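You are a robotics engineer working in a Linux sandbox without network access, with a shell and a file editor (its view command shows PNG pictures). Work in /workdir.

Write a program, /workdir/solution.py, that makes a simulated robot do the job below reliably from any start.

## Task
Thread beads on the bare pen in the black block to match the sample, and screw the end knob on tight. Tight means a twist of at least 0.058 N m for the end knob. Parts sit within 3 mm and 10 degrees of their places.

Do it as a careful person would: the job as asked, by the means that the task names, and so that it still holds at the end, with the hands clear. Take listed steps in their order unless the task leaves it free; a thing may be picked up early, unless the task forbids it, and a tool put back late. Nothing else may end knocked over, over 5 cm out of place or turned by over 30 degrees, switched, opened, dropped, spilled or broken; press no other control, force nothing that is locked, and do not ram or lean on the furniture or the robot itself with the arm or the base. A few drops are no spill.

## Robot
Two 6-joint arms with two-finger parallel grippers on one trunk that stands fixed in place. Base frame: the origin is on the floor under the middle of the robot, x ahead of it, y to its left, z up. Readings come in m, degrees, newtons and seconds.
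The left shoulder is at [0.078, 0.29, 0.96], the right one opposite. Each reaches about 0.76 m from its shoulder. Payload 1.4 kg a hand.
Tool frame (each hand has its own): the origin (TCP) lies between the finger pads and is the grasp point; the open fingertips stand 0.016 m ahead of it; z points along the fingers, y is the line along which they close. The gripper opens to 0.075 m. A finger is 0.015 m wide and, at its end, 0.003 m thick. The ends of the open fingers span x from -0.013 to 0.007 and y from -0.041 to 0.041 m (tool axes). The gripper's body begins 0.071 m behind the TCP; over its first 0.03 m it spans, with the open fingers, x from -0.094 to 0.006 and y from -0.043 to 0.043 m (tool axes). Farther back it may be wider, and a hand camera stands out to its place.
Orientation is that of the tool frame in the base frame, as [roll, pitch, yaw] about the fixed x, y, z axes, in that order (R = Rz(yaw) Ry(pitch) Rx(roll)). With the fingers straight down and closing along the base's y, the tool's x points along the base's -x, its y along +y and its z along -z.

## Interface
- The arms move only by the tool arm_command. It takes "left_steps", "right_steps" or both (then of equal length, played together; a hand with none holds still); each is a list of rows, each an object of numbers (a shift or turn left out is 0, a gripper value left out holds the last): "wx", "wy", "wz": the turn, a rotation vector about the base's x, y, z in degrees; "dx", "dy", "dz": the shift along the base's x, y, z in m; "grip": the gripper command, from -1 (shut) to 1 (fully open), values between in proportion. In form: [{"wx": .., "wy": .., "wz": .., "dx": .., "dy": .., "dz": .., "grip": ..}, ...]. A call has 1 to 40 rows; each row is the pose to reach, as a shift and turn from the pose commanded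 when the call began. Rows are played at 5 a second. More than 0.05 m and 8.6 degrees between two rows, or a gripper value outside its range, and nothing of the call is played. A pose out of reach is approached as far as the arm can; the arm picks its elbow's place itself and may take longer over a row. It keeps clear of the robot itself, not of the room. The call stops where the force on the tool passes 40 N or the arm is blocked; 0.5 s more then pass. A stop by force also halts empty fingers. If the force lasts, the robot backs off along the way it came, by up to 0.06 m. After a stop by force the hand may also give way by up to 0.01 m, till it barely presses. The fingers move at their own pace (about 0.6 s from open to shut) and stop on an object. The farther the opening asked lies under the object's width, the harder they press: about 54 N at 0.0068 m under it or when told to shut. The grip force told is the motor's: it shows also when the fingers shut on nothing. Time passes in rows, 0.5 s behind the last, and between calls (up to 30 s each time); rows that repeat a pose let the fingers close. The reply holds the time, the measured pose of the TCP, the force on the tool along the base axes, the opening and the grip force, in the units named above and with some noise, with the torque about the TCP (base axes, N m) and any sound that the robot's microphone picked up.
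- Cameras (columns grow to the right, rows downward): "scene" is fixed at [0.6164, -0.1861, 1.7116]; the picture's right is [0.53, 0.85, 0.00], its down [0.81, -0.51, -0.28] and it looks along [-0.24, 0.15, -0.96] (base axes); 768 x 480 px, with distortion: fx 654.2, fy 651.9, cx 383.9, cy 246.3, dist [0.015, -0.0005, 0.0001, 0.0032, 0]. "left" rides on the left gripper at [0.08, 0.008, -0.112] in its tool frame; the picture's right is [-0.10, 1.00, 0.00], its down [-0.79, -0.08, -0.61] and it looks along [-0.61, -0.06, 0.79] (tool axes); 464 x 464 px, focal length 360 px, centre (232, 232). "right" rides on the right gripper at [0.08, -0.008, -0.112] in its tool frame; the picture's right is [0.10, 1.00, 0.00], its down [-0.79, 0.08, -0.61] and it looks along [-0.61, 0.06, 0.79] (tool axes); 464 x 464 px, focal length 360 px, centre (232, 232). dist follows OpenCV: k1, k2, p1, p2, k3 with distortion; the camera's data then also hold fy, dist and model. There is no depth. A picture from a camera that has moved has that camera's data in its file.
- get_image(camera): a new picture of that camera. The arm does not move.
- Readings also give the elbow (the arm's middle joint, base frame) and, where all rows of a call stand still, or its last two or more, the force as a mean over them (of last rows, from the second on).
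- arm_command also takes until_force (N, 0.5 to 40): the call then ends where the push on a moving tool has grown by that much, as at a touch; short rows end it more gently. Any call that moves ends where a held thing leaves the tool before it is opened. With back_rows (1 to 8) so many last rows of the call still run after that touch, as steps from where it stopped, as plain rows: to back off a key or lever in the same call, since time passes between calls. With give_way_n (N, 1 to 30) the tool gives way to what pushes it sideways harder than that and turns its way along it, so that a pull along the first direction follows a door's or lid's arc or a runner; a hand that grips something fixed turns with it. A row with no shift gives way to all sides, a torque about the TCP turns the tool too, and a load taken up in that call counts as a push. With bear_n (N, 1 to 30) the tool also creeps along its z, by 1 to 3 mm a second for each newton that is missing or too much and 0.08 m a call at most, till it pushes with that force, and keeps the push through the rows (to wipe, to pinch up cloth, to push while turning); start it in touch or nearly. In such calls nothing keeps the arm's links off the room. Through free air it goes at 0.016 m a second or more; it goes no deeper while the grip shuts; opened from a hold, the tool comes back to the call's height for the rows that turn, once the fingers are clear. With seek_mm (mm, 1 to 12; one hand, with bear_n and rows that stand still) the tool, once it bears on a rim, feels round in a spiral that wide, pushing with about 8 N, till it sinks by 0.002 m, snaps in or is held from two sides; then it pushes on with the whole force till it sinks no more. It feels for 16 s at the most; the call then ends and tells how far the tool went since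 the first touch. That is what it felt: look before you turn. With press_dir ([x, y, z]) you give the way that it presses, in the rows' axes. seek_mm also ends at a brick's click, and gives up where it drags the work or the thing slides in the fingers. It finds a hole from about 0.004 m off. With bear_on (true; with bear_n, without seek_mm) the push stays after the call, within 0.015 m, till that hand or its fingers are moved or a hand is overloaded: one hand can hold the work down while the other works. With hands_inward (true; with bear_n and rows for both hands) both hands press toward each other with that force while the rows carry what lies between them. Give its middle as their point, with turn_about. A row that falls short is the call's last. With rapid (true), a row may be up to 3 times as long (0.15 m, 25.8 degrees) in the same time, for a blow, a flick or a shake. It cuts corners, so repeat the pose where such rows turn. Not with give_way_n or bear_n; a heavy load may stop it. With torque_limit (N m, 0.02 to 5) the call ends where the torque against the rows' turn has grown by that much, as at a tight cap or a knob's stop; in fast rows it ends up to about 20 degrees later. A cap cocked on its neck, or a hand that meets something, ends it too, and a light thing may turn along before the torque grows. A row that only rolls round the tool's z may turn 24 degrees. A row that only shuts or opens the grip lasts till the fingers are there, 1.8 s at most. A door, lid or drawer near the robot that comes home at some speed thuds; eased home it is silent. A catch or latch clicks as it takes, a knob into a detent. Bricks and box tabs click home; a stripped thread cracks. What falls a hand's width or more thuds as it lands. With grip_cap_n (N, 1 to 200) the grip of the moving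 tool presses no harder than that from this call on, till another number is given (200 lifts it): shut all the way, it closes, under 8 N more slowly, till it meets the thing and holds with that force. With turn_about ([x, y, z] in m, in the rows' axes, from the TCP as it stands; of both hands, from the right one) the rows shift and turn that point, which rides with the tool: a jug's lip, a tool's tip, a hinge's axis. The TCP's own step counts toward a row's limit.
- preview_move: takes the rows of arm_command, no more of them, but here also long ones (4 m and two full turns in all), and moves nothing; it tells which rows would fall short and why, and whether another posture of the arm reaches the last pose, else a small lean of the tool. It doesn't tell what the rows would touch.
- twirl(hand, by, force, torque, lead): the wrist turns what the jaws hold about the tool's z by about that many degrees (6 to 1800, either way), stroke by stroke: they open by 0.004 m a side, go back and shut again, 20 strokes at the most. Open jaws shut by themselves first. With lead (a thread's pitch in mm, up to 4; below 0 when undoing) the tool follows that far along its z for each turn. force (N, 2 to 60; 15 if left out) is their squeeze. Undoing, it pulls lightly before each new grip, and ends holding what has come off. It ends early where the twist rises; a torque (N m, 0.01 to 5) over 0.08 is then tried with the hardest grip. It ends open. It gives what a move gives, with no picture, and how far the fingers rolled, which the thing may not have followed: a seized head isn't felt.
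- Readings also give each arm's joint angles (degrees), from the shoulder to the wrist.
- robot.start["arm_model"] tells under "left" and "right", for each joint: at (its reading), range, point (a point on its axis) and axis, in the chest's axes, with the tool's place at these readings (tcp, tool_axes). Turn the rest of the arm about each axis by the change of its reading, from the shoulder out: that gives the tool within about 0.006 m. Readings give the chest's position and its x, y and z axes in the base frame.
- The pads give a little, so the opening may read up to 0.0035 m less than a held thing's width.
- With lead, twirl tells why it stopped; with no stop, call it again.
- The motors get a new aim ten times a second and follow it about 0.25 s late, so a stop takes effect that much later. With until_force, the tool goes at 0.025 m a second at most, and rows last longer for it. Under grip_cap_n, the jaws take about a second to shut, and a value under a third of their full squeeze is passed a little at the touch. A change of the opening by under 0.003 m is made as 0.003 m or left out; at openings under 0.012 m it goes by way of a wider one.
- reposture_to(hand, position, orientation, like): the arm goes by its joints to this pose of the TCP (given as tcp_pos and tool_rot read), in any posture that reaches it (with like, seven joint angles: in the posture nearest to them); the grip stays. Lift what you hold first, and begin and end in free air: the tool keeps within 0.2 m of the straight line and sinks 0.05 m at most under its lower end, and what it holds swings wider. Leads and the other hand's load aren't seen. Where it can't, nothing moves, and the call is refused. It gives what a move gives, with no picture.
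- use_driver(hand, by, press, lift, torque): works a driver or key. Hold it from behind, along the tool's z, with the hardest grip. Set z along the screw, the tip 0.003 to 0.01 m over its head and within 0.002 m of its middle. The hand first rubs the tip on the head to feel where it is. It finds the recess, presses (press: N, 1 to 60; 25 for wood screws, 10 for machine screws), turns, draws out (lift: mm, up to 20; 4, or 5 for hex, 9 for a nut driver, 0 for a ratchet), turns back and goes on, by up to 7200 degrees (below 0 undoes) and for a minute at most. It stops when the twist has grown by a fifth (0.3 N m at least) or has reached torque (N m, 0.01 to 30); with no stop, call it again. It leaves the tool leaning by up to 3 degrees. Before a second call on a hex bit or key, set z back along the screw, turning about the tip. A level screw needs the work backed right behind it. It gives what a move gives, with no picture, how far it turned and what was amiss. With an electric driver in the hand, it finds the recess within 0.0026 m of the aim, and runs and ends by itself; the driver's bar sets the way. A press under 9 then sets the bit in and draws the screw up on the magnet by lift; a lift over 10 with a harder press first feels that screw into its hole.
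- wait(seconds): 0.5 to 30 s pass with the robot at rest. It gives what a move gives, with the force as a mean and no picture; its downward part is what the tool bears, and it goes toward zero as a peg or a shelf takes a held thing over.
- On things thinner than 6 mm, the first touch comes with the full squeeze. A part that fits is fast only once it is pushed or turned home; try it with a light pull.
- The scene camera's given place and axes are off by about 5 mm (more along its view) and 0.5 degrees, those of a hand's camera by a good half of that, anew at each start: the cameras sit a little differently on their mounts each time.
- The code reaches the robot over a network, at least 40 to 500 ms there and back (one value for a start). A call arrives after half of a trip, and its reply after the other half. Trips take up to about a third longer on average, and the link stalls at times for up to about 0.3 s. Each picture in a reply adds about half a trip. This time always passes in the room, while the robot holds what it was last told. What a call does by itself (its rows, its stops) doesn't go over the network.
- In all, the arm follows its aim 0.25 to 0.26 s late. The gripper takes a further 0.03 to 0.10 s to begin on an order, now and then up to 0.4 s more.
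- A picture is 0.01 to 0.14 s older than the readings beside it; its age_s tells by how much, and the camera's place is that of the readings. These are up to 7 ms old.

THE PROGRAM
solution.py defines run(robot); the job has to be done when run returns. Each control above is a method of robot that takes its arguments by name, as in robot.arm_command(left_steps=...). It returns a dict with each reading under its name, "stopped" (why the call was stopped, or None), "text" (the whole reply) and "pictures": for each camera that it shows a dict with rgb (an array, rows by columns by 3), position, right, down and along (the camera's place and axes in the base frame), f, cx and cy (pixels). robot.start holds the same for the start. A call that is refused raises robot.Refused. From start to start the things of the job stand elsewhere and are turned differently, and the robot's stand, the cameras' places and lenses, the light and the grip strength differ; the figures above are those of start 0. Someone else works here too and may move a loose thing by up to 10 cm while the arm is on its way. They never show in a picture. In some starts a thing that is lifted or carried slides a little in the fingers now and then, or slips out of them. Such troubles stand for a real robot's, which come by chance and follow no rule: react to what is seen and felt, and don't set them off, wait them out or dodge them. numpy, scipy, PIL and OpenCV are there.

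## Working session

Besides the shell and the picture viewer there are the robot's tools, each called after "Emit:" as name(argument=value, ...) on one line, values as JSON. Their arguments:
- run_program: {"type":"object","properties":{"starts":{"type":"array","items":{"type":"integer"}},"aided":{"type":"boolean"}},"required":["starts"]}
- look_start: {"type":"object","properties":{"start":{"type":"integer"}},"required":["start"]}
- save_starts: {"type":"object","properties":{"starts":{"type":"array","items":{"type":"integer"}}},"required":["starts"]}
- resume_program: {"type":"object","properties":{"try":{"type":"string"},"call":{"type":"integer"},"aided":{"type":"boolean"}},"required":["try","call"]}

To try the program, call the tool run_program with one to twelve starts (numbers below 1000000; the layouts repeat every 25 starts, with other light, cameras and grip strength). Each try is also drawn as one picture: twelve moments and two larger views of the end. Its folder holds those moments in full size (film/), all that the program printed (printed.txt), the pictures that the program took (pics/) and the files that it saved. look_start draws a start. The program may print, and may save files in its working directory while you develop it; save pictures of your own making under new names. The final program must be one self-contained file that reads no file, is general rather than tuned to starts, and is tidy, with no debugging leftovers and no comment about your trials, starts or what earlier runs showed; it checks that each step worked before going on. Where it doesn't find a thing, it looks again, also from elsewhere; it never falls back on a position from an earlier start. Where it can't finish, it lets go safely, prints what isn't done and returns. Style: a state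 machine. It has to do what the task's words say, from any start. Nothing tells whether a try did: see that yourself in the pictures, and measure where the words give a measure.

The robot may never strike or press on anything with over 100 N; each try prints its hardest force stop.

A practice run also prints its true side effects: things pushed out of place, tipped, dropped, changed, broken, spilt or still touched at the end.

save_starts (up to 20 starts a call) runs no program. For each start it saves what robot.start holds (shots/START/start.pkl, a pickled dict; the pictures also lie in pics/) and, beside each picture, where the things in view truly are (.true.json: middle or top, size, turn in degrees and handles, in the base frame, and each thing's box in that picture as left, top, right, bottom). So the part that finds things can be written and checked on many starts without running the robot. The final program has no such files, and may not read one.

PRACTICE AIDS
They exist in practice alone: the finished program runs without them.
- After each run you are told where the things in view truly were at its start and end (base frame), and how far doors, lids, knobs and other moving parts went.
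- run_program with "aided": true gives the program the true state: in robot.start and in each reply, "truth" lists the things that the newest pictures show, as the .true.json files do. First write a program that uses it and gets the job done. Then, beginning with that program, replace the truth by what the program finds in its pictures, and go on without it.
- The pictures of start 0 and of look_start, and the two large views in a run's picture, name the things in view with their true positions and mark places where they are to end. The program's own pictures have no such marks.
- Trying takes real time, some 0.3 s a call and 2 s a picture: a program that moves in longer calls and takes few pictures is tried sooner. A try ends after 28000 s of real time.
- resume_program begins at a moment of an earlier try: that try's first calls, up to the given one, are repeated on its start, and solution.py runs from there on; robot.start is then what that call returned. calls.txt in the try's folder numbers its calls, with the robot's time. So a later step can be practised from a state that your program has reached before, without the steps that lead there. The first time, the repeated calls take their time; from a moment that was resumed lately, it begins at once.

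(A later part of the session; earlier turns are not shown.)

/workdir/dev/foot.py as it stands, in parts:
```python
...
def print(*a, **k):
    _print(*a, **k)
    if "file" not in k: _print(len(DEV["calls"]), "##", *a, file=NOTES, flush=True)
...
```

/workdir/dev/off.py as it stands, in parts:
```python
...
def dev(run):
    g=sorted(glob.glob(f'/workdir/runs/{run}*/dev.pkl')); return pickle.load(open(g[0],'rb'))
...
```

Emit:
run_program(starts=[2024,2108,2112,2149], aided=true)

```text
start 2024: the program ran to its end; ended at 640 s after 203 calls; force stops 0; side effects: none; picture: runs/069_start2024/film.png
truly, at the start (base frame, m): gold spacer bead middle [0.362, -0.092, 0.744], turned 177.0 degrees; purple round bead middle [0.365, -0.306, 0.747], turned 129.0 degrees; white faceted bead middle [0.41, -0.448, 0.745], turned 149.0 degrees; pink melon bead middle [0.228, -0.21, 0.748], turned 70.0 degrees; teal round bead middle [0.293, -0.173, 0.747], turned 64.0 degrees; gold spacer bead middle [0.361, -0.163, 0.744], turned -169.0 degrees; end knob middle [0.402, -0.198, 0.748], turned 53.0 degrees; pin board middle [0.325, -0.353, 0.747], turned -135.0 degrees; blue faceted bead middle [0.343, -0.371, 0.755], turned -135.0 degrees; bare pen middle [0.439, -0.284, 0.822], turned -135.0 degrees; pen block middle [0.439, -0.284, 0.764], turned -135.0 degrees; pin board middle [0.508, -0.169, 0.747], turned -135.0 degrees; yellow round bead middle [0.564, -0.224, 0.757], turned -135.0 degrees
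truly, at the end (base frame, m): gold spacer bead middle [0.362, -0.092, 0.744], turned 177.0 degrees; purple round bead middle [0.365, -0.306, 0.747], turned 129.0 degrees; white faceted bead middle [0.41, -0.448, 0.745], turned 149.0 degrees; pink melon bead middle [0.439, -0.284, 0.828], turned -146.0 degrees; teal round bead middle [0.293, -0.173, 0.747], turned 64.0 degrees; gold spacer bead middle [0.361, -0.163, 0.744], turned -169.0 degrees; end knob middle [0.402, -0.198, 0.748], turned 53.0 degrees
sample: gold, purple, white, pink, teal, gold, knob
  !! 70 None ["right hand out of reach, approached as far as the arm can: row 14 (row 14: the arm would meet the robot's body; short by 0.004 m and 0.0 degrees)"]
read_sample: the right arm stopped: it fell short
choose: no pink is in view
the pink is on the rod
not done: threading the gold, threading the purple, threading the white, threading the teal, threading the gold, threading the knob, tightening the knob, the check against the sample
calls 203 views 65 real 276 cpu 28 rss 296 (-1, -1) (-1, -1)

start 2108: the program ran to its end; ended at 1337 s after 429 calls; force stops 0; side effects: none; picture: runs/069_start2108/film.png
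truly, at the start (base frame, m): gold spacer bead middle [0.33, -0.266, 0.744], turned -60.0 degrees; purple round bead middle [0.361, -0.303, 0.747], turned 173.0 degrees; white faceted bead middle [0.262, -0.255, 0.745], turned -122.0 degrees; pink melon bead middle [0.336, -0.146, 0.748], turned 110.0 degrees; teal round bead middle [0.2, -0.429, 0.747], turned 66.0 degrees; gold spacer bead middle [0.412, -0.032, 0.744], turned -76.0 degrees; end knob middle [0.286, -0.177, 0.748], turned -48.0 degrees; blue faceted bead middle [0.343, -0.371, 0.755], turned -135.0 degrees; pin board middle [0.325, -0.353, 0.747], turned -135.0 degrees; bare pen middle [0.439, -0.284, 0.822], turned -135.0 degrees; pen block middle [0.439, -0.284, 0.764], turned -135.0 degrees; yellow round bead middle [0.564, -0.224, 0.757], turned -135.0 degrees; pin board middle [0.508, -0.169, 0.747], turned -135.0 degrees
truly, at the end (base frame, m): gold spacer bead middle [0.33, -0.266, 0.744], turned -60.0 degrees; purple round bead middle [0.361, -0.303, 0.747], turned 173.0 degrees; white faceted bead middle [0.262, -0.255, 0.745], turned -122.0 degrees; pink melon bead middle [0.336, -0.146, 0.748], turned 110.0 degrees; gold spacer bead middle [0.412, -0.032, 0.744], turned -76.0 degrees; end knob middle [0.286, -0.177, 0.748], turned -48.0 degrees
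sample: gold, purple, white, pink, teal, gold, knob
shoved teal [ 204.6 -429.1  747. ] to [ 160.  -389.2  747. ]
choose: no teal is in view
choose: no teal is in view
choose: no teal is in view
choose: no teal is in view
choose: no teal is in view
choose: no teal is in view
choose: no teal is in view
choose: no teal is in view
choose: no teal is in view
not done: threading the teal, threading the gold, threading the purple, threading the white, threading the pink, threading the gold, threading the knob, tightening the knob, the check against the sample
calls 429 views 164 real 504 cpu 48 rss 300 (-1, -1) (-1, -1)

start 2112: the program ran to its end; ended at 1007 s after 362 calls; force stops 0; side effects: none; picture: runs/069_start2112/film.png
truly, at the start (base frame, m): gold spacer bead middle [0.221, -0.375, 0.744], turned -118.0 degrees; purple round bead middle [0.299, -0.249, 0.747], turned -26.0 degrees; white faceted bead middle [0.357, -0.409, 0.755], turned -130.0 degrees; pink melon bead middle [0.497, -0.348, 0.748], turned 24.0 degrees; teal round bead middle [0.352, -0.289, 0.747], turned 77.0 degrees; gold spacer bead middle [0.536, -0.061, 0.744], turned -76.0 degrees; end knob middle [0.355, -0.19, 0.748], turned 61.0 degrees; pin board middle [0.325, -0.353, 0.747], turned -135.0 degrees; blue faceted bead middle [0.343, -0.371, 0.755], turned -135.0 degrees; bare pen middle [0.439, -0.284, 0.822], turned -135.0 degrees; pen block middle [0.439, -0.284, 0.764], turned -135.0 degrees; pin board middle [0.508, -0.169, 0.747], turned -135.0 degrees; yellow round bead middle [0.564, -0.224, 0.757], turned -135.0 degrees
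truly, at the end (base frame, m): gold spacer bead middle [0.435, -0.283, 0.887], turned -47.0 degrees; purple round bead middle [0.437, -0.283, 0.835], turned -15.0 degrees; white faceted bead middle [0.436, -0.284, 0.847], turned -47.0 degrees; pink melon bead middle [0.436, -0.283, 0.86], turned 102.0 degrees; teal round bead middle [0.436, -0.284, 0.876], turned 118.0 degrees; gold spacer bead middle [0.437, -0.284, 0.824], turned -41.0 degrees; end knob middle [0.355, -0.19, 0.748], turned 61.0 degrees
sample: gold, purple, white, pink, teal, gold, knob
shoved gold [ 210.6 -375.5  744. ] to [ 160.  -350.2  744. ]
the gold is on the rod
the purple is on the rod
the white is on the rod
the pink is on the rod
the teal is on the rod
the gold is on the rod
not done: threading the knob, tightening the knob, the check against the sample
calls 362 views 103 real 483 cpu 32 rss 299 (-1, -1) (-1, -1)

start 2149: the program ran to its end; ended at 662 s after 199 calls; force stops 0; side effects: none; picture: runs/069_start2149/film.png
truly, at the start (base frame, m): gold spacer bead middle [0.362, -0.092, 0.744], turned 177.0 degrees; purple round bead middle [0.365, -0.307, 0.747], turned 129.0 degrees; white faceted bead middle [0.41, -0.448, 0.745], turned 149.0 degrees; pink melon bead middle [0.228, -0.21, 0.748], turned 70.0 degrees; teal round bead middle [0.292, -0.173, 0.747], turned 64.0 degrees; gold spacer bead middle [0.361, -0.163, 0.744], turned -169.0 degrees; end knob middle [0.402, -0.198, 0.748], turned 53.0 degrees; blue faceted bead middle [0.343, -0.371, 0.755], turned -135.0 degrees; bare pen middle [0.439, -0.284, 0.822], turned -135.0 degrees; pin board middle [0.324, -0.353, 0.747], turned -135.0 degrees; pen block middle [0.439, -0.284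, 0.764], turned -135.0 degrees; yellow round bead middle [0.564, -0.224, 0.757], turned -135.0 degrees; pin board middle [0.508, -0.169, 0.747], turned -135.0 degrees
truly, at the end (base frame, m): gold spacer bead middle [0.362, -0.092, 0.744], turned 177.0 degrees; purple round bead middle [0.365, -0.307, 0.747], turned 129.0 degrees; white faceted bead middle [0.41, -0.448, 0.745], turned 149.0 degrees; teal round bead middle [0.437, -0.283, 0.827], turned 41.0 degrees; gold spacer bead middle [0.361, -0.163, 0.744], turned -169.0 degrees; end knob middle [0.402, -0.198, 0.748], turned 53.0 degrees
sample: gold, purple, white, pink, teal, gold, knob
  !! 70 None ["right hand out of reach, approached as far as the arm can: row 25 (row 25: the arm would meet the robot's body; short by 0.005 m and 0.0 degrees)"]
read_sample: the right arm stopped: it fell short
  !! 75 stopped in row 9 (right hand): the arm was blocked (arm near the robot's body); the commanded pose is now the measured one ["stopped in row 9 (right hand): the arm was blocked (arm near the robot's body); the commanded pose is now the measured one"]
recover: the right arm stopped: stopped in row 9 (right hand): the arm was blocked (arm near the robot's body); the commanded pose is now the measured one
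pick: the teal is no longer where it was
the teal is on the rod
not done: threading the gold, threading the purple, threading the white, threading the pink, threading the gold, threading the knob, tightening the knob, the check against the sample
calls 198 views 63 real 287 cpu 27 rss 294 (-1, -1) (-1, -1)
```

```bash
cd /workdir/dev; cat > w94.py <<'EOF'
from off import *
for run,name in [a.split(':') for a in sys.argv[1:]]:
    D=dev(run); last=None; print(run)
    for i,(fn,k,r) in enumerate(D['calls']):
        s=[(t['centre'],t.get('tilt')) for t in r.get('truth') or [] if t['name'].startswith(name) and t['centre'][2]<0.76 and t['centre'][0]<0.3]
        if s and s!=last and i>60: last=s; print('  ',i+1,s,r.get('right_contact_force'))
EOF
python w94.py 069_start2024:pink 069_start2108:teal 069_start2112:gold 069_start2149:pink | cut -c1-120 | head -50; cd ..;  for r in 2024 2112; do echo == $r; grep -A6 "  rake " runs/069_start$r/notes.txt | cut -c1-130 | tail -14; done
```

```text
069_start2024
   62 [([0.228, -0.21, 0.748], 0)] None
   70 [([0.168, -0.242, 0.748], 0)] [3.1, 1.4, -3.5]
   74 [([0.164, -0.244, 0.748], 0)] [4.1, 0.3, 1.0]
   146 [([0.207, -0.222, 0.748], 0)] [-2.6, -0.6, 2.7]
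   159 [([0.207, -0.223, 0.749], 0)] [0.4, -0.5, 1.6]
069_start2108
   62 [([0.2, -0.429, 0.747], 0)] [-0.2, 0.5, -2.6]
   64 [([0.111, -0.437, 0.747], 0)] [-1.7, 2.8, 1.6]
069_start2112
   62 [([0.221, -0.375, 0.744], 0)] [4.9, -0.8, 1.9]
   70 [([0.168, -0.351, 0.744], 0)] [2.1, -3.3, -1.8]
   290 [([0.209, -0.363, 0.744], 0)] [-1.8, 2.1, 1.9]
   303 [([0.209, -0.364, 0.744], 0)] [-2.1, 0.8, 1.8]
069_start2149
   62 [([0.228, -0.21, 0.748], 0)] None
   70 [([0.161, -0.247, 0.748], 0)] [1.9, 0.6, -1.9]
   74 [([0.157, -0.25, 0.748], 0)] [6.2, 0.4, -0.9]
   108 [([0.153, -0.25, 0.748], 0)] [-2.9, -1.9, 1.1]
== 2024
66     land [-2.2 -0.5  0.4] [-2.6 -0.8  0. ]
67     land [-1.5 -1.8 -0.7] [-0.8 -1.3  0. ]
68     land [-0.4  1.5 -0.5] [0.1 1.8 0. ]
69     land [ 0.3  0.1 -0.1] [0.3 0.1 0. ]
70 ##   !! 70 None ["right hand out of reach, approached as far as the arm can: row 14 (row 14: the arm would meet the robot's bod
70 ## read_sample: the right arm stopped: it fell short
--
140   rake right 3.7081034020206696 [ 19.6  53.1 117.6  66.7  69.3 -76.9]
142   sight 54 pink [ 161.7 -243.5  748.5] 1.00 0.26 [ 5.2 -1. ]
143     land [-3.3 -0.   1.6] [-5.6 -0.9  0. ]
144     land [0.  0.8 0.7] [-1.   0.4  0. ]
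146   raked [43.  21.7 -8.1] [-3.  -1.3  8.1] [-2.6, -0.6, 2.7]
147   chose [ 196.1 -226.1  748.5] left -70.0 51.0 42.6 room 5.4
151   sight 55 pink [ 206.2 -225.9  748.5] 0.97 0.23 [ 12.5 -12. ]
== 2112
67     land [-1.2 -1.1  0.4] [-1.7 -0.9  0. ]
68     land [-0.5  1.6 -0.1] [-0.3  1.5  0. ]
69     land [-0.4  0.7 -0. ] [-0.4  0.7  0. ]
72 ## shoved gold [ 210.6 -375.5  744. ] to [ 160.  -350.2  744. ]
94   chose [525.1 -63.1 744. ] right 0.0 35.0 34.800000000000004 room 38.7
97   sight 38 gold [524.8 -61.1 744. ] 1.00 0.45 [4.3 1.4]
--
282   rake right 8.23660899465905 [-20.2  49.5 120.4  63.2 105.4  74.9]
286   sight 86 gold [ 157.5 -351.5  744. ] 1.00 0.44 [-1.2 -0.4]
287     land [-2.6  0.3  1. ] [-4.   0.8  0. ]
288     land [-0.5  0.2  0. ] [-0.6  0.2  0. ]
290   raked [ 44.5 -21.7  -7.3] [-2.7 -0.1  6.5] [-1.8, 2.1, 1.9]
291   chose [ 193.1 -368.9  744. ] right 9.999999999999998 -20.0 34.800000000000004 room 9.6
293   sight 87 gold [ 197.7 -363.5  744. ] 0.89 0.52 [11.   5.9]
```

```bash
cd /workdir; grep -v "land\|touch\|seated\|  rod\| part\|miss" runs/069_start2149/notes.txt | cut -c1-170 | head -30; grep -v "land\|touch\|seated\|  rod\| part\|miss" runs/069_start2024/notes.txt | cut -c1-170 | head -12
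```

```text
63   stack [('gold', np.float64(0.69)), ('purple', np.float64(0.83)), ('white', np.float64(0.42)), ('pink', np.float64(0.97)), ('teal', np.float64(0.87)), ('gold', np.flo
63 ## sample: gold, purple, white, pink, teal, gold, knob
63   rake right 0.0 [ 22.3  51.7  94.4  67.6  67.  -60.6]
70 ##   !! 70 None ["right hand out of reach, approached as far as the arm can: row 25 (row 25: the arm would meet the robot's body; short by 0.005 m and 0.0 degrees)"]
70 ## read_sample: the right arm stopped: it fell short
75 ##   !! 75 stopped in row 9 (right hand): the arm was blocked (arm near the robot's body); the commanded pose is now the measured one ["stopped in row 9 (right hand): 
75 ## recover: the right arm stopped: stopped in row 9 (right hand): the arm was blocked (arm near the robot's body); the commanded pose is now the measured one
102   rake right 0.0 [ 19.9  50.7 118.2  64.3  69.6 -74.9]
105   sight 38 teal [ 172.3 -240.1  747. ] 1.00 0.26 [ 4. -0.]
108   raked [ 46.6  21.9 -11.7] [-0.7  0.1  9.1] [-2.9, -1.9, 1.1]
109   chose [ 209.6 -222.6  747. ] left -60.00000000000001 48.0 37.8 room 9.0
113   sight 39 teal [ 229.9 -220.7  747. ] 0.30 0.17 [ 31.8 -25.5]
113 ## pick: the teal is no longer where it was
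139   chose [ 226.3 -224.4  747. ] right 80.0 45.0 37.8 room 7.0
142   sight 49 teal [ 223.4 -221.   747. ] 0.94 0.51 [3.8 5.6]
147   sight 50 teal [ 224. -226.  749.] 0.91 0.52 [ 2.5 -0.7]
152   thread 70.0 134.1605287786499 2.4164970264685457 0.3150002416518013
158    53 rod 0.8 0.108
158    52 rod -0.2 0.120
167    55 rod 1.0 0.116
167    54 rod -0.5 0.117
171    57 rod 1.0 0.113
171    56 rod -0.2 0.116
180    59 rod 1.1 0.111
180    58 rod -0.5 0.119
187    61 rod 1.2 0.102
187    60 rod -0.3 0.118
188   sunk [ -2.3  -0.5 -14.4]
192 ## the teal is on the rod
198 ## not done: threading the gold, threading the purple, threading the white, threading the pink, threading the gold, threading the knob, tightening the knob, the check
63   stack [('gold', np.float64(0.71)), ('purple', np.float64(0.96)), ('white', np.float64(0.53)), ('pink', np.float64(0.97)), ('teal', np.float64(0.93)), ('gold', np.flo
63 ## sample: gold, purple, white, pink, teal, gold, knob
63   rake right 0.0 [ 20.2  41.1 116.7  56.6  67.7 -62. ]
70 ##   !! 70 None ["right hand out of reach, approached as far as the arm can: row 14 (row 14: the arm would meet the robot's body; short by 0.004 m and 0.0 degrees)"]
70 ## read_sample: the right arm stopped: it fell short
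98 ## choose: no pink is in view
140   rake right 3.7081034020206696 [ 19.6  53.1 117.6  66.7  69.3 -76.9]
142   sight 54 pink [ 161.7 -243.5  748.5] 1.00 0.26 [ 5.2 -1. ]
146   raked [43.  21.7 -8.1] [-3.  -1.3  8.1] [-2.6, -0.6, 2.7]
147   chose [ 196.1 -226.1  748.5] left -70.0 51.0 42.6 room 5.4
151   sight 55 pink [ 206.2 -225.9  748.5] 0.97 0.23 [ 12.5 -12. ]
156   sight 56 pink [ 215.6 -219.4  749.2] 0.95 0.52 [-1.  -3.2]
```

```bash
cd /workdir; ls; wc -l src/*; grep -n "0\.8" src/g_job* | head -20
```

```text
__pycache__
build.sh
dev
pics
runs
shots
solution.py
src
start0
  101 src/a_head.py
  202 src/b_arm.py
  192 src/c_rig.py
  344 src/d_view.py
   75 src/e_calibrate.py
   99 src/f_ground.py
  699 src/g_job.py
 1712 total
397:        shift = 0.8 * flat(arm.pose.at(offset) - start.at(offset))      # and the part slips behind the hand
```

```bash
cd /workdir; cat src/g_job*
```

```text
# ---------------------------------------------------------------- the job

# Survey views: ahead of and beside the work's middle (m), the hand's swing and tilt (degrees).
SIGHTS = [(-0.06, -0.22, 0, 10), (0.08, -0.22, 30, 20), (0.18, -0.08, 15, 12), (-0.10, -0.05, -20, 5),
          (0.06, 0, 25, 30), (0.19, 0.03, -10, 12), (-0.02, 0, 0, 18), (0.08, 0.18, -35, 20),
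          (-0.08, 0.16, 10, 10), (0.01, 0.08, -45, 25)]
# A picking hand's tilt and swing (degrees); the fine ones serve only where no usual one does.
USUAL = list(product((-30, -20, -10, 10, 20, 25, 30, 35, 40, 45, 48, 51, 54), range(-120, 121, 10)))
FINE = list(product([*range(-35, 0, 5), *range(5, 35, 5), *range(32, 55, 2)], range(-120, 121, 5)))
RAKING = list(product(range(40, 67, 2), range(-40, 41, 5)))
ABOVE = 55 * MM * UP                                            # from where it looks at its part
DRAW = 40 * MM                                                  # how far a part out of reach is drawn nearer
NUDGES = np.array([0, 0, 0.9, -0.9, 0, 1.5, -1.5, 0, 0]) * MM   # lengthwise offsets after each miss of the rod
Grasp = namedtuple("Grasp", "arm azimuth tilt opening room")
Raking = namedtuple("Raking", "cost arm pose offset way")
Post = namedtuple("Post", "cost azimuth pose balls")            # a place to watch a pen from
Threading = namedtuple("Threading", "cost azimuth watch")


def strain(q):
    """A cost that grows as the arm stretches, which makes it less precise."""
    return max(0, 65 - q[2] / DEG) / 10 + max(0, 38 - q[2] / DEG) / 2


def tower(place):
    """Balls that cover a pen, which may lean a little in its socket."""
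    heights = np.arange(COLLAR - 25 * MM, TIP + 5 * MM, 10 * MM)
    return [np.r_[place[:2], height, np.interp(height - COLLAR, [0, 25 * MM], [9 * MM, 13 * MM])] for height in heights]


def grip_point(kind, tilt):
    """Where a part's middle lies in the tool frame when the fingertips reach round its foot."""
    lowest = np.array([-1.5 * MM * np.sign(tilt), 0, max(1.6 * MM, 0.32 * kind.half) - kind.half])
    return hand_pose(lowest, 0, tilt, CORNER if tilt > 0 else HEEL).local(np.zeros(3))


class Job:
    """The state machine: each state is a method that returns the next one."""

    TRIES = 9                           # at one step
    TURNS = 9                           # of the knob at the most
    MARGIN = 0.035                      # N m, several times the error of a measured twist

    def __init__(self, robot):
        self.rig = Rig(robot)
        self.arms, self.ground = self.rig.arms, self.rig.ground
        self.things = []                # the loose parts, the best seen first
        self.pen = self.tip = self.sample = None
        self.order, self.done = [], 0
        self.posts, self.ways, self.tried = {}, {}, []
        self.thing = self.grasp = self.held = None
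        self.in_doubt = False           # whether the next part may be on the rod already
        self.twists = []                # read at the end of each stroke on the knob
        self.turned = self.surplus = 0.0        # the sums of the strokes' angles and of their twists beyond TIGHT
        self.verified = False
        self.failures, self.searches = Counter(), 0
        self.troubles = Trouble, robot.Refused, ValueError, cv2.error       # the last two: fits without a solution

    def run(self):
        state = self.survey
        while state:
            try:
                state = state()
            except self.troubles as trouble:
                print(f"{state.__name__}: {trouble}")
                self.failures[state.__name__, self.done] += 1
                spent = self.failures[state.__name__, self.done] >= self.TRIES
                state = self.finish if spent else self.recover

    @property
    def kind(self):
        return self.order[self.done]

    @property
    def needed(self):
        """How many parts like the next one are still to be threaded."""
        return self.order[self.done:].count(self.kind)

    @property
    def tight(self):
        return self.surplus > self.MARGIN

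    @property
    def seat(self):
        """The height of the top of what is threaded."""
        return COLLAR + sum(2 * kind.half for kind in self.order[:self.done])

    def rest(self, number):
        """Where the middle of a part belongs."""
        tops = np.cumsum([2 * kind.half for kind in self.order])
        return flat(self.pen) + (COLLAR + tops[number] - self.order[number].half) * UP

    @property
    def foot(self):
        """The point about which the pen leans in its socket."""
        return flat(self.pen) + (TABLE + 6 * MM) * UP

    # ------------------------------------------------------------ looking around

    def survey(self):
        """Look over the table from many poses, calibrate the arms and find everything."""
        views = []
        for arm in self.arms:
            self.rig.anchor(arm)
            for bearing in (50, 25, -5):
                self.rig.travel(arm, arm.home(bearing * DEG), OPEN)
                views.append(self.rig.look(arm))
        self.ground.carve(views, self.arms)
        self.ground.solid[:] = False
        self.ground.measure()
        beads = [found[0].place for kind in BEADS[1:] if (found := gather(spot(views, kind), kind, 45, least=2))]
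        if not beads:
            raise Trouble("no beads in view")
        views += self.look_around(np.mean(beads, axis=0), SIGHTS)
        for arm in self.arms:
            find_fingertips(arm, [view for view in views if view.arm is arm])
        for view in views:
            view.place()
        calibrate(self.arms, views)
        self.ground.clear()
        self.update_things(views)
        return self.read_sample

    def look_around(self, middle, sights, spread=1):
        ahead, views = unit(flat(middle)), []
        for arm in self.arms:
            self.rig.park(self.rig.other(arm))
            for far, beside, swing, tilt in sights:
                target = flat(middle) + spread * (far * ahead + beside * arm.inward * np.cross(UP, ahead)) + TABLE * UP
                pose = self.overview(arm, target, swing * DEG * arm.inward, tilt * DEG)
                if pose is not None:
                    self.rig.travel(arm, pose, OPEN)
                    views.append(self.rig.look(arm))
        return views

    def overview(self, arm, target, swing, tilt):
        """A high pose that looks at a target, as near to the given swing and tilt as there is room."""
        changes = sorted(product(range(-75, 76, 15), range(0, 41, 5)), key=lambda c: abs(c[0]) + 3 * c[1])
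        for more_swing, more_tilt in np.radians(changes):
            angles = arm.bearing(target) + swing + more_swing, tilt + more_tilt
            near = arm.facing(target, *angles, 0)
            pose = arm.facing(target, *angles, (near.at(CORNER)[2] - CRUISE - 0.02) / (near.R @ GAZE)[2])
            q = arm.solve(pose)
            if (q is not None and arm.distance(pose.p) > 0.19 and self.rig.gap(arm, q, OPEN) > 0.05
                    and self.ground.room(arm.balls(q, OPEN), self.rig.towers) > 0.04):
                return pose
        return None

    def update_things(self, views):
        """Take the pen, the sample, the loose parts and the obstacles from new views."""
        things = take_stock(views)
        for barrel in [thing for thing in things if thing.kind is BARREL][1::-1]:
            top = np.array([flat(barrel.place) + 22 * MM * heading(a) + (TABLE + BLOCK) * UP for a in range(6)])
            colours = [sample(s.view.colour, s.view.project(top)[None]) for s in barrel.sightings]
            colour = np.median(colours, axis=(0, 1, 2))
            if WOOD.likeness(colour) > 0.5:
                self.sample = barrel.place
            elif colour[2] < -0.6 and (self.pen is None or norm(barrel.place - self.pen) > 4 * MM):
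                self.pen, self.tip = barrel.place, flat(barrel.place) + TIP * UP
        if self.pen is None or self.sample is None:
            raise Trouble("the bare pen or the sample is not in view")
        fresh = [Thing(thing.kind, thing.place) for thing in things
                 if thing.kind in PARTS and norm(thing.place - self.pen) < 0.45]
        self.things = fresh + [old for old in self.things if seen_empty(views, old.place) == 0
                               and all(norm(old.place - new.place) > 0.02 for new in fresh)]
        self.rig.towers = tower(self.pen) + tower(self.sample)
        self.ground.carve(views, self.arms)
        self.ground.forget([self.pen, self.sample], self.things)
        self.ground.measure()
        self.posts, self.ways = {arm: self.find_posts(arm, self.pen, TIP - 30 * MM) for arm in self.arms}, {}

    def find_posts(self, arm, place, height):
        """The poses from which an arm's camera sees a pen from the side, the best first."""
        target, posts = flat(place) + height * UP, []
        for distance, swing in product((0.25, 0.29, 0.33, 0.38, 0.44), np.radians(range(-100, 101, 5))):
            azimuth = arm.bearing(place) + swing
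            for tilt in np.radians([40, 33]):
                pose = arm.facing(target, azimuth, tilt, distance)
                q = arm.solve(pose)
                if q is not None and self.in_sight(pose.times(arm.mount()).p, target):
                    balls = arm.balls(q, OPEN)
                    if self.ground.room(balls, self.rig.towers) > 0.015 and arm.distance(pose.p) > 0.17:
                        posts.append(Post(12 * (distance - 0.25) + 0.1 * abs(swing) + strain(q), azimuth, pose, balls))
                        break
        return sorted(posts, key=lambda post: post.cost)

    def side_views(self, place, count):
        """Close views of a pen from different sides."""
        views, azimuths = [], []
        for arm in sorted(self.arms, key=lambda each: each.distance(place)):
            self.rig.park(self.rig.other(arm))
            for post in self.find_posts(arm, place, COLLAR + 30 * MM) if len(views) < count else []:
                if len(views) < count and all(abs(wrap(post.azimuth - azimuth)) > 27 * DEG for azimuth in azimuths):
                    self.rig.travel(arm, post.pose, OPEN)
                    views.append(self.rig.look(arm))
                    azimuths.append(post.azimuth)
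        if not views:
            raise Trouble("no pose gives a side view")
        return views

    def in_sight(self, eye, target):
        """Whether the other pen stands neither before nor behind the one that is looked at."""
        side = unit(np.cross(UP, target - eye))
        return max(abs(side @ (place - eye)) for place in (self.pen, self.sample)) > 0.035

    def read_pen(self, place, count):
        """The beads on a finished pen from the collar up, or None if they are not clear."""
        views = self.side_views(place, count)
        for view in views:
            barrel = trace(view, BARREL, place, view.pixels(10 * MM, place))
            view.camera = view.camera.moved(place - view.on_plane(barrel.pixel, place))
        kinds, scores = zip(*read_stack(views, place))
        note("  stack", [(k.name, round(s, 2)) for k, s in zip(kinds, scores)])
        return list(kinds) if min(scores) > 0.3 else None

    def read_sample(self):
        beads = self.read_pen(self.sample, 2 + self.failures["read_sample", 0])
        if beads is None:
            raise Trouble("the sample's beads are not clear")
        self.order = beads + [KNOB]
        print("sample:", ", ".join(kind.name for kind in self.order))
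        return self.choose

    def search(self):
        """Look over the table again, each time from other poses, and closely round a lost part's last place."""
        self.searches += 1
        misses = self.failures["choose", self.done]
        sights = np.array(SIGHTS[self.searches % 2::2])
        sights += np.random.default_rng(self.searches).uniform(-1, 1, sights.shape) * [0.03, 0.03, 15, 3]
        views = self.look_around(0.9 * self.pen, sights, 1 + 0.15 * misses)
        if misses and self.thing:
            views += self.look_around(self.thing.place, sights, 0.4)
        self.update_things(views)
        return self.inspect if self.in_doubt else self.pending

    @property
    def pending(self):
        """The state that begins the first step that is not done."""
        if not self.order:
            return self.read_sample
        return self.choose if self.done < len(self.order) else self.verify if self.tight else self.screw

    def seated(self, view, number, lift=0.0):
        """How far from its nominal place a view shows a threaded bead, or None if it is not there."""
        kind, rest = self.order[number], self.rest(number) + lift * UP
        place = view.on_plane(trace(view, kind, rest, view.pixels(8 * MM, rest)).pixel, rest)
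        note("  seated", view.id, kind.name, (place - rest) * 1e3, "%.2f" % match([view], kind, place))
        return place - rest if match([view], kind, place) > 0.3 and abs(place - rest)[2] < 5 * MM else None

    def inspect(self):
        """See whether the part that left the fingers got onto the pen."""
        loose = sum(thing.kind is self.kind for thing in self.things)
        self.in_doubt = False
        if loose >= self.needed:
            return self.choose
        if self.kind is KNOB or all(self.seated(view, self.done) is not None for view in self.side_views(self.pen, 2)):
            return self.advance
        return self.choose

    def verify(self):
        """Compare the finished pen with the sample."""
        if self.read_pen(self.pen, 2 + self.failures["verify", self.done]) != self.order[:-1]:
            raise Trouble("the pen does not look like the sample")
        self.verified = True
        return self.finish

    # ------------------------------------------------------------ picking

    def choose(self):
        """Choose the next part, the arm and the hand's direction; the less well seen spares come last."""
        things = [thing for thing in self.things if thing.kind is self.kind]
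        if not things:
            raise Trouble(f"no {self.kind.name} is in view")
        for choice, angles, least in ((things[:self.needed], USUAL, 3 * MM), (things, FINE, -6 * MM)):
            plans = [(cost + self.afterwards(grasp) + 60 * (rank >= self.needed), grasp, thing)
                     for rank, thing in enumerate(choice) for cost, grasp in self.grasps(thing, angles, least)]
            for _, grasp, thing in sorted(plans, key=lambda plan: plan[0]):
                pose = hand_pose(thing.place, grasp.azimuth, grasp.tilt, grip_point(thing.kind, grasp.tilt))
                if self.rig.can_descend(grasp.arm, pose, grasp.opening):
                    self.grasp, self.thing = grasp, thing
                    note("  chose", self.thing.place * 1e3, self.grasp.arm.name, (self.grasp.azimuth - self.grasp.arm.bearing(self.thing.place)) / DEG, self.grasp.tilt / DEG, self.grasp.opening * 1e3, "room %.1f" % (grasp.room * 1e3))
                    self.tried.append(grasp)
                    return self.pick
< truncated lines 284-424 >
...* UP, azimuth, tilt, offset))
        if q is None or self.ground.room(arm.balls(q, AJAR), tower(self.sample)) < 12 * MM:
            return None
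        return q

    def threading(self, arm, tilt):
        """The hand's azimuth over the pen and a pose from which the other hand can watch."""
        key = arm, tilt, self.done, self.failures["align", self.done]
        if key not in self.ways:
            self.ways[key] = self.plan_threading(arm, tilt) if tilt > 19 * DEG else None
        return self.ways[key]

    def plan_threading(self, arm, tilt):
        offset, ways = grip_point(self.kind, tilt), []
        wanted = (135 + 5 * (self.failures["align", self.done] % 3)) * DEG
        for swing in range(-30, 71, 10):
            azimuth = arm.bearing(self.pen) + swing * DEG * arm.inward
            path = [self.over_pen(arm, azimuth, tilt, height, offset) for height in (TIP + 0.04, TIP + 0.01, self.seat)]
            if all(q is not None for q in path):
                busy = np.vstack([arm.balls(q, AJAR) for q in path])
                for post in self.posts[self.rig.other(arm)]:
                    error = abs(abs(wrap(azimuth - post.azimuth)) - wanted)
                    if error < 18 * DEG:
                        cost = abs(swing - 22) / 40 + strain(path[1]) + post.cost + (error / (9 * DEG)) ** 2
                        ways.append((cost, azimuth, post, busy))
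        for cost, azimuth, post, busy in sorted(ways, key=lambda way: way[0]):
            if gap_between(post.balls, busy) > 0.03:
                return Threading(cost, azimuth, post.pose)
        return None

    def rod_offset(self, views):
        """How far across some like views the rod's tip lies from the pen's axis, and how much higher.

        The top bead narrows the search, since edges behind the rod can look like it.
        """
        side = views[0].across(self.tip)
        bead = self.seated(views[0], self.done - 1) if self.done else None
        if bead is None and self.kind is KNOB:
            raise Trouble("the top bead is not in its place")
        guess, reach = (np.zeros(3), 9 * MM) if bead is None else (bead, 1.2 * MM + 0.03 * (TIP - self.seat))
        offset, clear = find_rod(views, self.foot, self.tip + flat(guess), self.seat + 2 * MM, reach)
        note("  ", views[-1].id, "rod %.1f %.3f" % ((guess @ side + offset) * 1e3, clear))
        if clear > 0.01:
            return guess + offset * side
        if bead is None:
            raise Trouble(f"the {views[0].arm.name} camera does not show the rod")
        return guess

    def measure(self, plate):
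        """Where the held part has to go to sit on the rod's tip, as both cameras see it.

        The plate is the watching camera's picture from before the part came down.
        """
        arm, kind = self.grasp.arm, self.kind
        own, watch = self.rig.look(arm), self.rig.look(plate.arm)
        DEV.setdefault("fits", []).append(dict(view=watch.id, own=own.id, plate=plate.id, part=arm.pose.at(self.held), kind=kind.name, tip=self.tip, seat=self.seat, done=self.done))
        shift, rod = find_held(watch, plate, arm, kind, arm.pose.at(self.held)), self.rod_offset([plate, watch])
        sides = np.array([own.across(self.tip), plate.across(self.tip)])
        offsets = np.sum(sides * [self.rod_offset([own]), rod - shift], axis=1)
        level = np.r_[np.linalg.solve(sides[:, :2], offsets), 0]
        height = plate.on_plane(plate.project(self.tip + rod - shift), self.tip + level)[2] if rod[2] else TIP
        return flat(self.tip) + level + (height + kind.half) * UP

    def align(self):
        """Carry the part over the rod and line it up with the tip."""
        arm, tilt = self.grasp.arm, self.grasp.tilt
        way, watcher = self.threading(arm, tilt), self.rig.other(arm)
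        if way is None:
            raise Trouble("there is no room over the pen")
        note("  thread", (way.azimuth - arm.bearing(self.pen)) / DEG, wrap(way.azimuth - azimuth_of(way.watch.R[:, 2])) / DEG, way.cost, norm(way.watch.times(watcher.mount()).p - self.tip))
        self.rig.park(watcher)
        self.rig.travel(arm, hand_pose(self.tip + 40 * MM * UP, way.azimuth, tilt, self.held))
        self.rig.travel(watcher, way.watch, OPEN)
        plate, nudge = self.rig.look(watcher), NUDGES[self.failures["align", self.done]] * heading(way.azimuth)
        target, targets = self.tip + self.kind.half * UP, []
        for tolerance in [3 * MM] + [0.4 * MM] * 6:
            self.check_hold()
            self.rig.hover(arm, self.held, target, 11 * MM if self.kind is KNOB else 7 * MM, tolerance)
            targets.append(self.measure(plate) + nudge)
            target = np.median(targets[-3:], axis=0)
            miss = target - arm.crossing(self.held, target[2])
            note("  miss %.2f" % (norm(miss) * 1e3), (targets[-1] - self.tip) * 1e3)
            if norm(miss) < 0.5 * MM and norm(flat(targets[-1] - target)) < 1 * MM:
                self.set_on_rod(target[2])
                return self.lower
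        raise Trouble("the part does not line up with the rod")

    def set_on_rod(self, height):
        """Sink the part past the height at which the rod's tip would stop it."""
        arm, knob = self.grasp.arm, self.kind is KNOB
        self.in_doubt = True
        self.rig.sink(arm, self.held, height - (7 * MM if knob else 12 * MM))
        note("  sunk", (arm.pose.at(self.held) - flat(self.tip) - height * UP) * 1e3)
        if not (self.knob_caught(height) if knob else arm.pose.at(self.held)[2] < height - 8.5 * MM):
            self.in_doubt = False
            raise Trouble(f"the {self.kind.name} did not go onto the rod")

    def knob_caught(self, height):
        """Try the knob with a pull to over the height at which it meets the tip: the pen has to follow."""
        arm = self.grasp.arm
        pull = max(0, height + 8 * MM - arm.pose.at(self.held)[2])
        self.rig.follow(arm, self.rig.line(arm, arm.pose, arm.pose.moved(pull * UP)))
        lift = arm.pose.at(self.held)[2] - height + 4 * MM
        note("  deep %.1f" % (lift * 1e3))
        if self.seated(self.rig.look(arm), self.done - 1, lift) is None:
            return False
        self.rig.sink(arm, self.held, height - 7 * MM)
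        return True

    def lower(self):
        """Take the part down the rod, which stands the pen upright, and let go."""
        arm = self.grasp.arm
        start, place = arm.pose, arm.pose.at(self.held)
        height = min(place[2], self.rest(self.done)[2] + 3 * MM)
        end = flat(place + (self.foot - place) * (place[2] - height) / (place[2] - self.foot[2])) + height * UP
        if self.kind is KNOB:
            end = flat(self.pen) + (place[2] - 2 * MM) * UP
        self.held = None
        self.rig.follow(arm, self.rig.line(arm, start, start.moved(end - place)))
        self.let_go(arm)
        return self.confirm

    def let_go(self, arm):
        self.rig.grip(arm, min(arm.width + 12 * MM, OPEN))
        if self.grasp and arm is self.grasp.arm:
            self.held = None
        self.rig.rise(arm)

    def confirm(self):
        if self.kind is not KNOB and self.seated(self.rig.look(self.rig.other(self.grasp.arm)), self.done) is None:
            raise Trouble(f"the {self.kind.name} bead is not on the pen")
        return self.advance

    def advance(self):
        print(f"the {self.kind.name} is on the rod")
        self.done, self.thing, self.tried, self.in_doubt = self.done + 1, None, [], False
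        return self.pending

    # ------------------------------------------------------------ screwing

    def stroke_plan(self):
        """The arm, tilt and azimuths of the widest clockwise stroke round the pen."""
        plans = []
        for arm, tilt in product(self.arms, np.radians([40, 35, 45, 30, 50])):
            azimuths = arm.bearing(self.pen) - np.radians(np.arange(-60, 61, 5))
            free = [all(self.over_pen(arm, azimuth, tilt, height, grip_point(KNOB, tilt)) is not None
                        for height in (TIP, TIP + 10 * MM)) for azimuth in azimuths]
            for first, count in product(range(len(azimuths)), (15, 13, 11, 9, 7)):
                if sum(free[first:first + count]) == count:
                    cost = abs(first + count // 2 - 12) / 3 + abs(tilt / DEG - 40) / 5 + 5 * arm.distance(self.pen)
                    plans.append((cost - count, arm, tilt, azimuths[first:first + count]))
        if not plans:
            raise Trouble("there is no room to turn the knob")
        return min(plans, key=lambda plan: plan[0])[1:]

    def screw(self):
        """Turn the knob stroke by stroke until the wrist has clearly felt the twist asked for.

        A stroke begins with a light grip that slips on the seated knob. Only its last degrees are
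        made with the full grip, pressing down so that the loose block stays put. The strokes are
        short once the knob resists, and the fingers reach lower if they have slid off its dome.
        """
        for each in self.arms:
            self.rig.park(each)
        arm, tilt, azimuths = self.stroke_plan()
        note("  stroke", arm.name, tilt / DEG, (azimuths[[0, -1]] - arm.bearing(self.pen)) / DEG)
        offset = grip_point(KNOB, tilt)
        knob = self.rest(-1) - 0.5 * MM * self.failures["screw", self.done] * UP
        self.rig.travel(arm, hand_pose(knob + 20 * MM * UP, azimuths[0], tilt, offset), AJAR)
        if self.seated(self.rig.look(arm), len(self.order) - 2) is None:
            raise Trouble("the pen is not where it was")

        def swing(angles, lift, lead=0):
            poses = [hand_pose(knob + lift * UP, angle, tilt, offset) for angle in angles]
            self.rig.follow(arm, [self.rig.joints(arm, pose) + lead for pose in poses])

        stroke, sag = azimuths, 0.0     # the hand sags while the fingers shut
        while self.turned < self.TURNS * 2 * np.pi and not self.tight:
            self.rig.land(arm, offset, knob + sag * UP, 2 * MM, 1.2 * MM)
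            self.rig.grip(arm, 0, 14)
            note("  grip", (arm.pose.at(offset) - knob) * 1e3, arm.width * 1e3, DEV['calls'][-1][2][arm.name + '_grasp_force'])
            if not 11 * MM < arm.width < 16 * MM:
                self.done -= arm.width < 8 * MM
                raise Trouble("the fingers do not hold the knob")
            sag += 0.3 * (knob - arm.pose.at(offset))[2]
            swing(stroke[1:-3], -3 * MM)
            self.rig.grip(arm, 0)
            press = arm.push(-3 * UP)
            swing(stroke[-3:], -2 * MM, press)
            self.turned += np.ptp(stroke)
            stroke = azimuths[-5:] if self.resists(arm) else azimuths
            note("stroke", len(self.twists), "twist %.3f" % (self.twists[-1] - np.median(self.twists)), (arm.pose.at(offset) - knob) * 1e3, arm.width * 1e3)
            self.rig.move(arm, [arm.aim - press])
            self.rig.grip(arm, AJAR)
            swing(stroke[::-1], 6 * MM)
        self.rig.rise(arm)
        return self.verify if self.tight else self.finish

    def resists(self, arm):
        """Whether the twist stands out from the wrist's friction in the other strokes; if so, measure it well."""
        self.twists.append(self.rig.mean_twist(arm, 3))
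        friction = np.median(self.twists)
        if len(self.twists) < 6 or self.twists[-1] - friction < TIGHT / 2:
            return False
        twist = self.rig.mean_twist(arm, 16) - friction
        self.surplus += max(0, twist - TIGHT)
        print(f"the knob's twist is {twist:.3f} N m")
        return twist > TIGHT / 2

    # ------------------------------------------------------------ troubles and the end

    def free_spots(self):
        """Places on the bare table, those within the easiest reach of both arms first."""
        places = [flat(self.pen) + TABLE * UP - distance * heading(azimuth_of(self.pen) + swing)
                  for distance, swing in product(np.arange(0.11, 0.3, 0.03), np.radians(range(-90, 91, 15)))]
        for place in sorted(places, key=lambda each: max(abs(arm.distance(each) - 0.4) for arm in self.arms)):
            if all(norm(place - thing.place) > 0.05 for thing in self.things) and self.ground.bare(place):
                yield place

    def set_down(self):
        """Stand the held part on a free spot."""
        arm, tilt, others = self.grasp.arm, self.grasp.tilt, self.obstacles()
        for place, swing in product(self.free_spots(), np.radians([0, 25, -25])):
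            place = place + self.kind.half * UP
            pose = hand_pose(place, arm.bearing(place) + swing, tilt, self.held)
            q = arm.solve(pose)
            if (q is not None and self.ground.room(arm.balls(q, AJAR) + [0, 0, 0.01, 0.01], others) > -1 * MM
                    and self.rig.can_descend(arm, pose, AJAR)):
                self.rig.park(self.rig.other(arm))
                self.rig.travel(arm, pose.moved(8 * MM * UP))
                self.rig.sink(arm, self.held, place[2] - 2 * MM)
                self.things.insert(0, Thing(self.kind, flat(arm.pose.at(self.held)) + place[2] * UP))
                self.let_go(arm)
                return self.search if self.failures["align", self.done] else self.choose
        raise Trouble("there is no free spot on the table")

    def holder(self):
        """The arm that carries a part, if one does."""
        return self.grasp.arm if self.held is not None and self.holding() else None

    def recover(self):
        """Get the hands clear, then try again or look at how things stand."""
        holder = self.holder()
        if holder and self.kind is KNOB and norm(holder.pose.at(self.held) - self.tip) < 0.03:
            self.rig.anchor(holder)
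            if self.knob_caught(TIP + KNOB.half):
                return self.lower
        for arm in self.arms:
            self.rig.anchor(arm)
            if arm is not holder:
                self.rig.grip(arm, max(AJAR, arm.width))
            self.rig.rise(arm)
        if holder:
            return self.set_down if self.failures["align", self.done] % 3 == 0 else self.align
        self.held = None
        return self.search if self.posts else self.survey

    def finish(self):
        """Put down what is still held, clear the hands and tell how far the job got."""
        for arm in self.arms:
            try:
                self.rig.anchor(arm)
                if arm is self.holder():
                    self.rig.rise(arm)
                    self.set_down()
                self.let_go(arm)
                self.rig.park(arm)
            except self.troubles as trouble:
                print(f"finish: {trouble}")
        left = [f"threading the {kind.name}" for kind in self.order[self.done:]] if self.order else ["threading"]
        left += ["tightening the knob"] * (not self.tight) + ["the check against the sample"] * (not self.verified)
        print("not done: " + ", ".join(left) if left else "done: the beads match the sample and the knob is tight")


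def run(robot):
    Job(robot).run()
```

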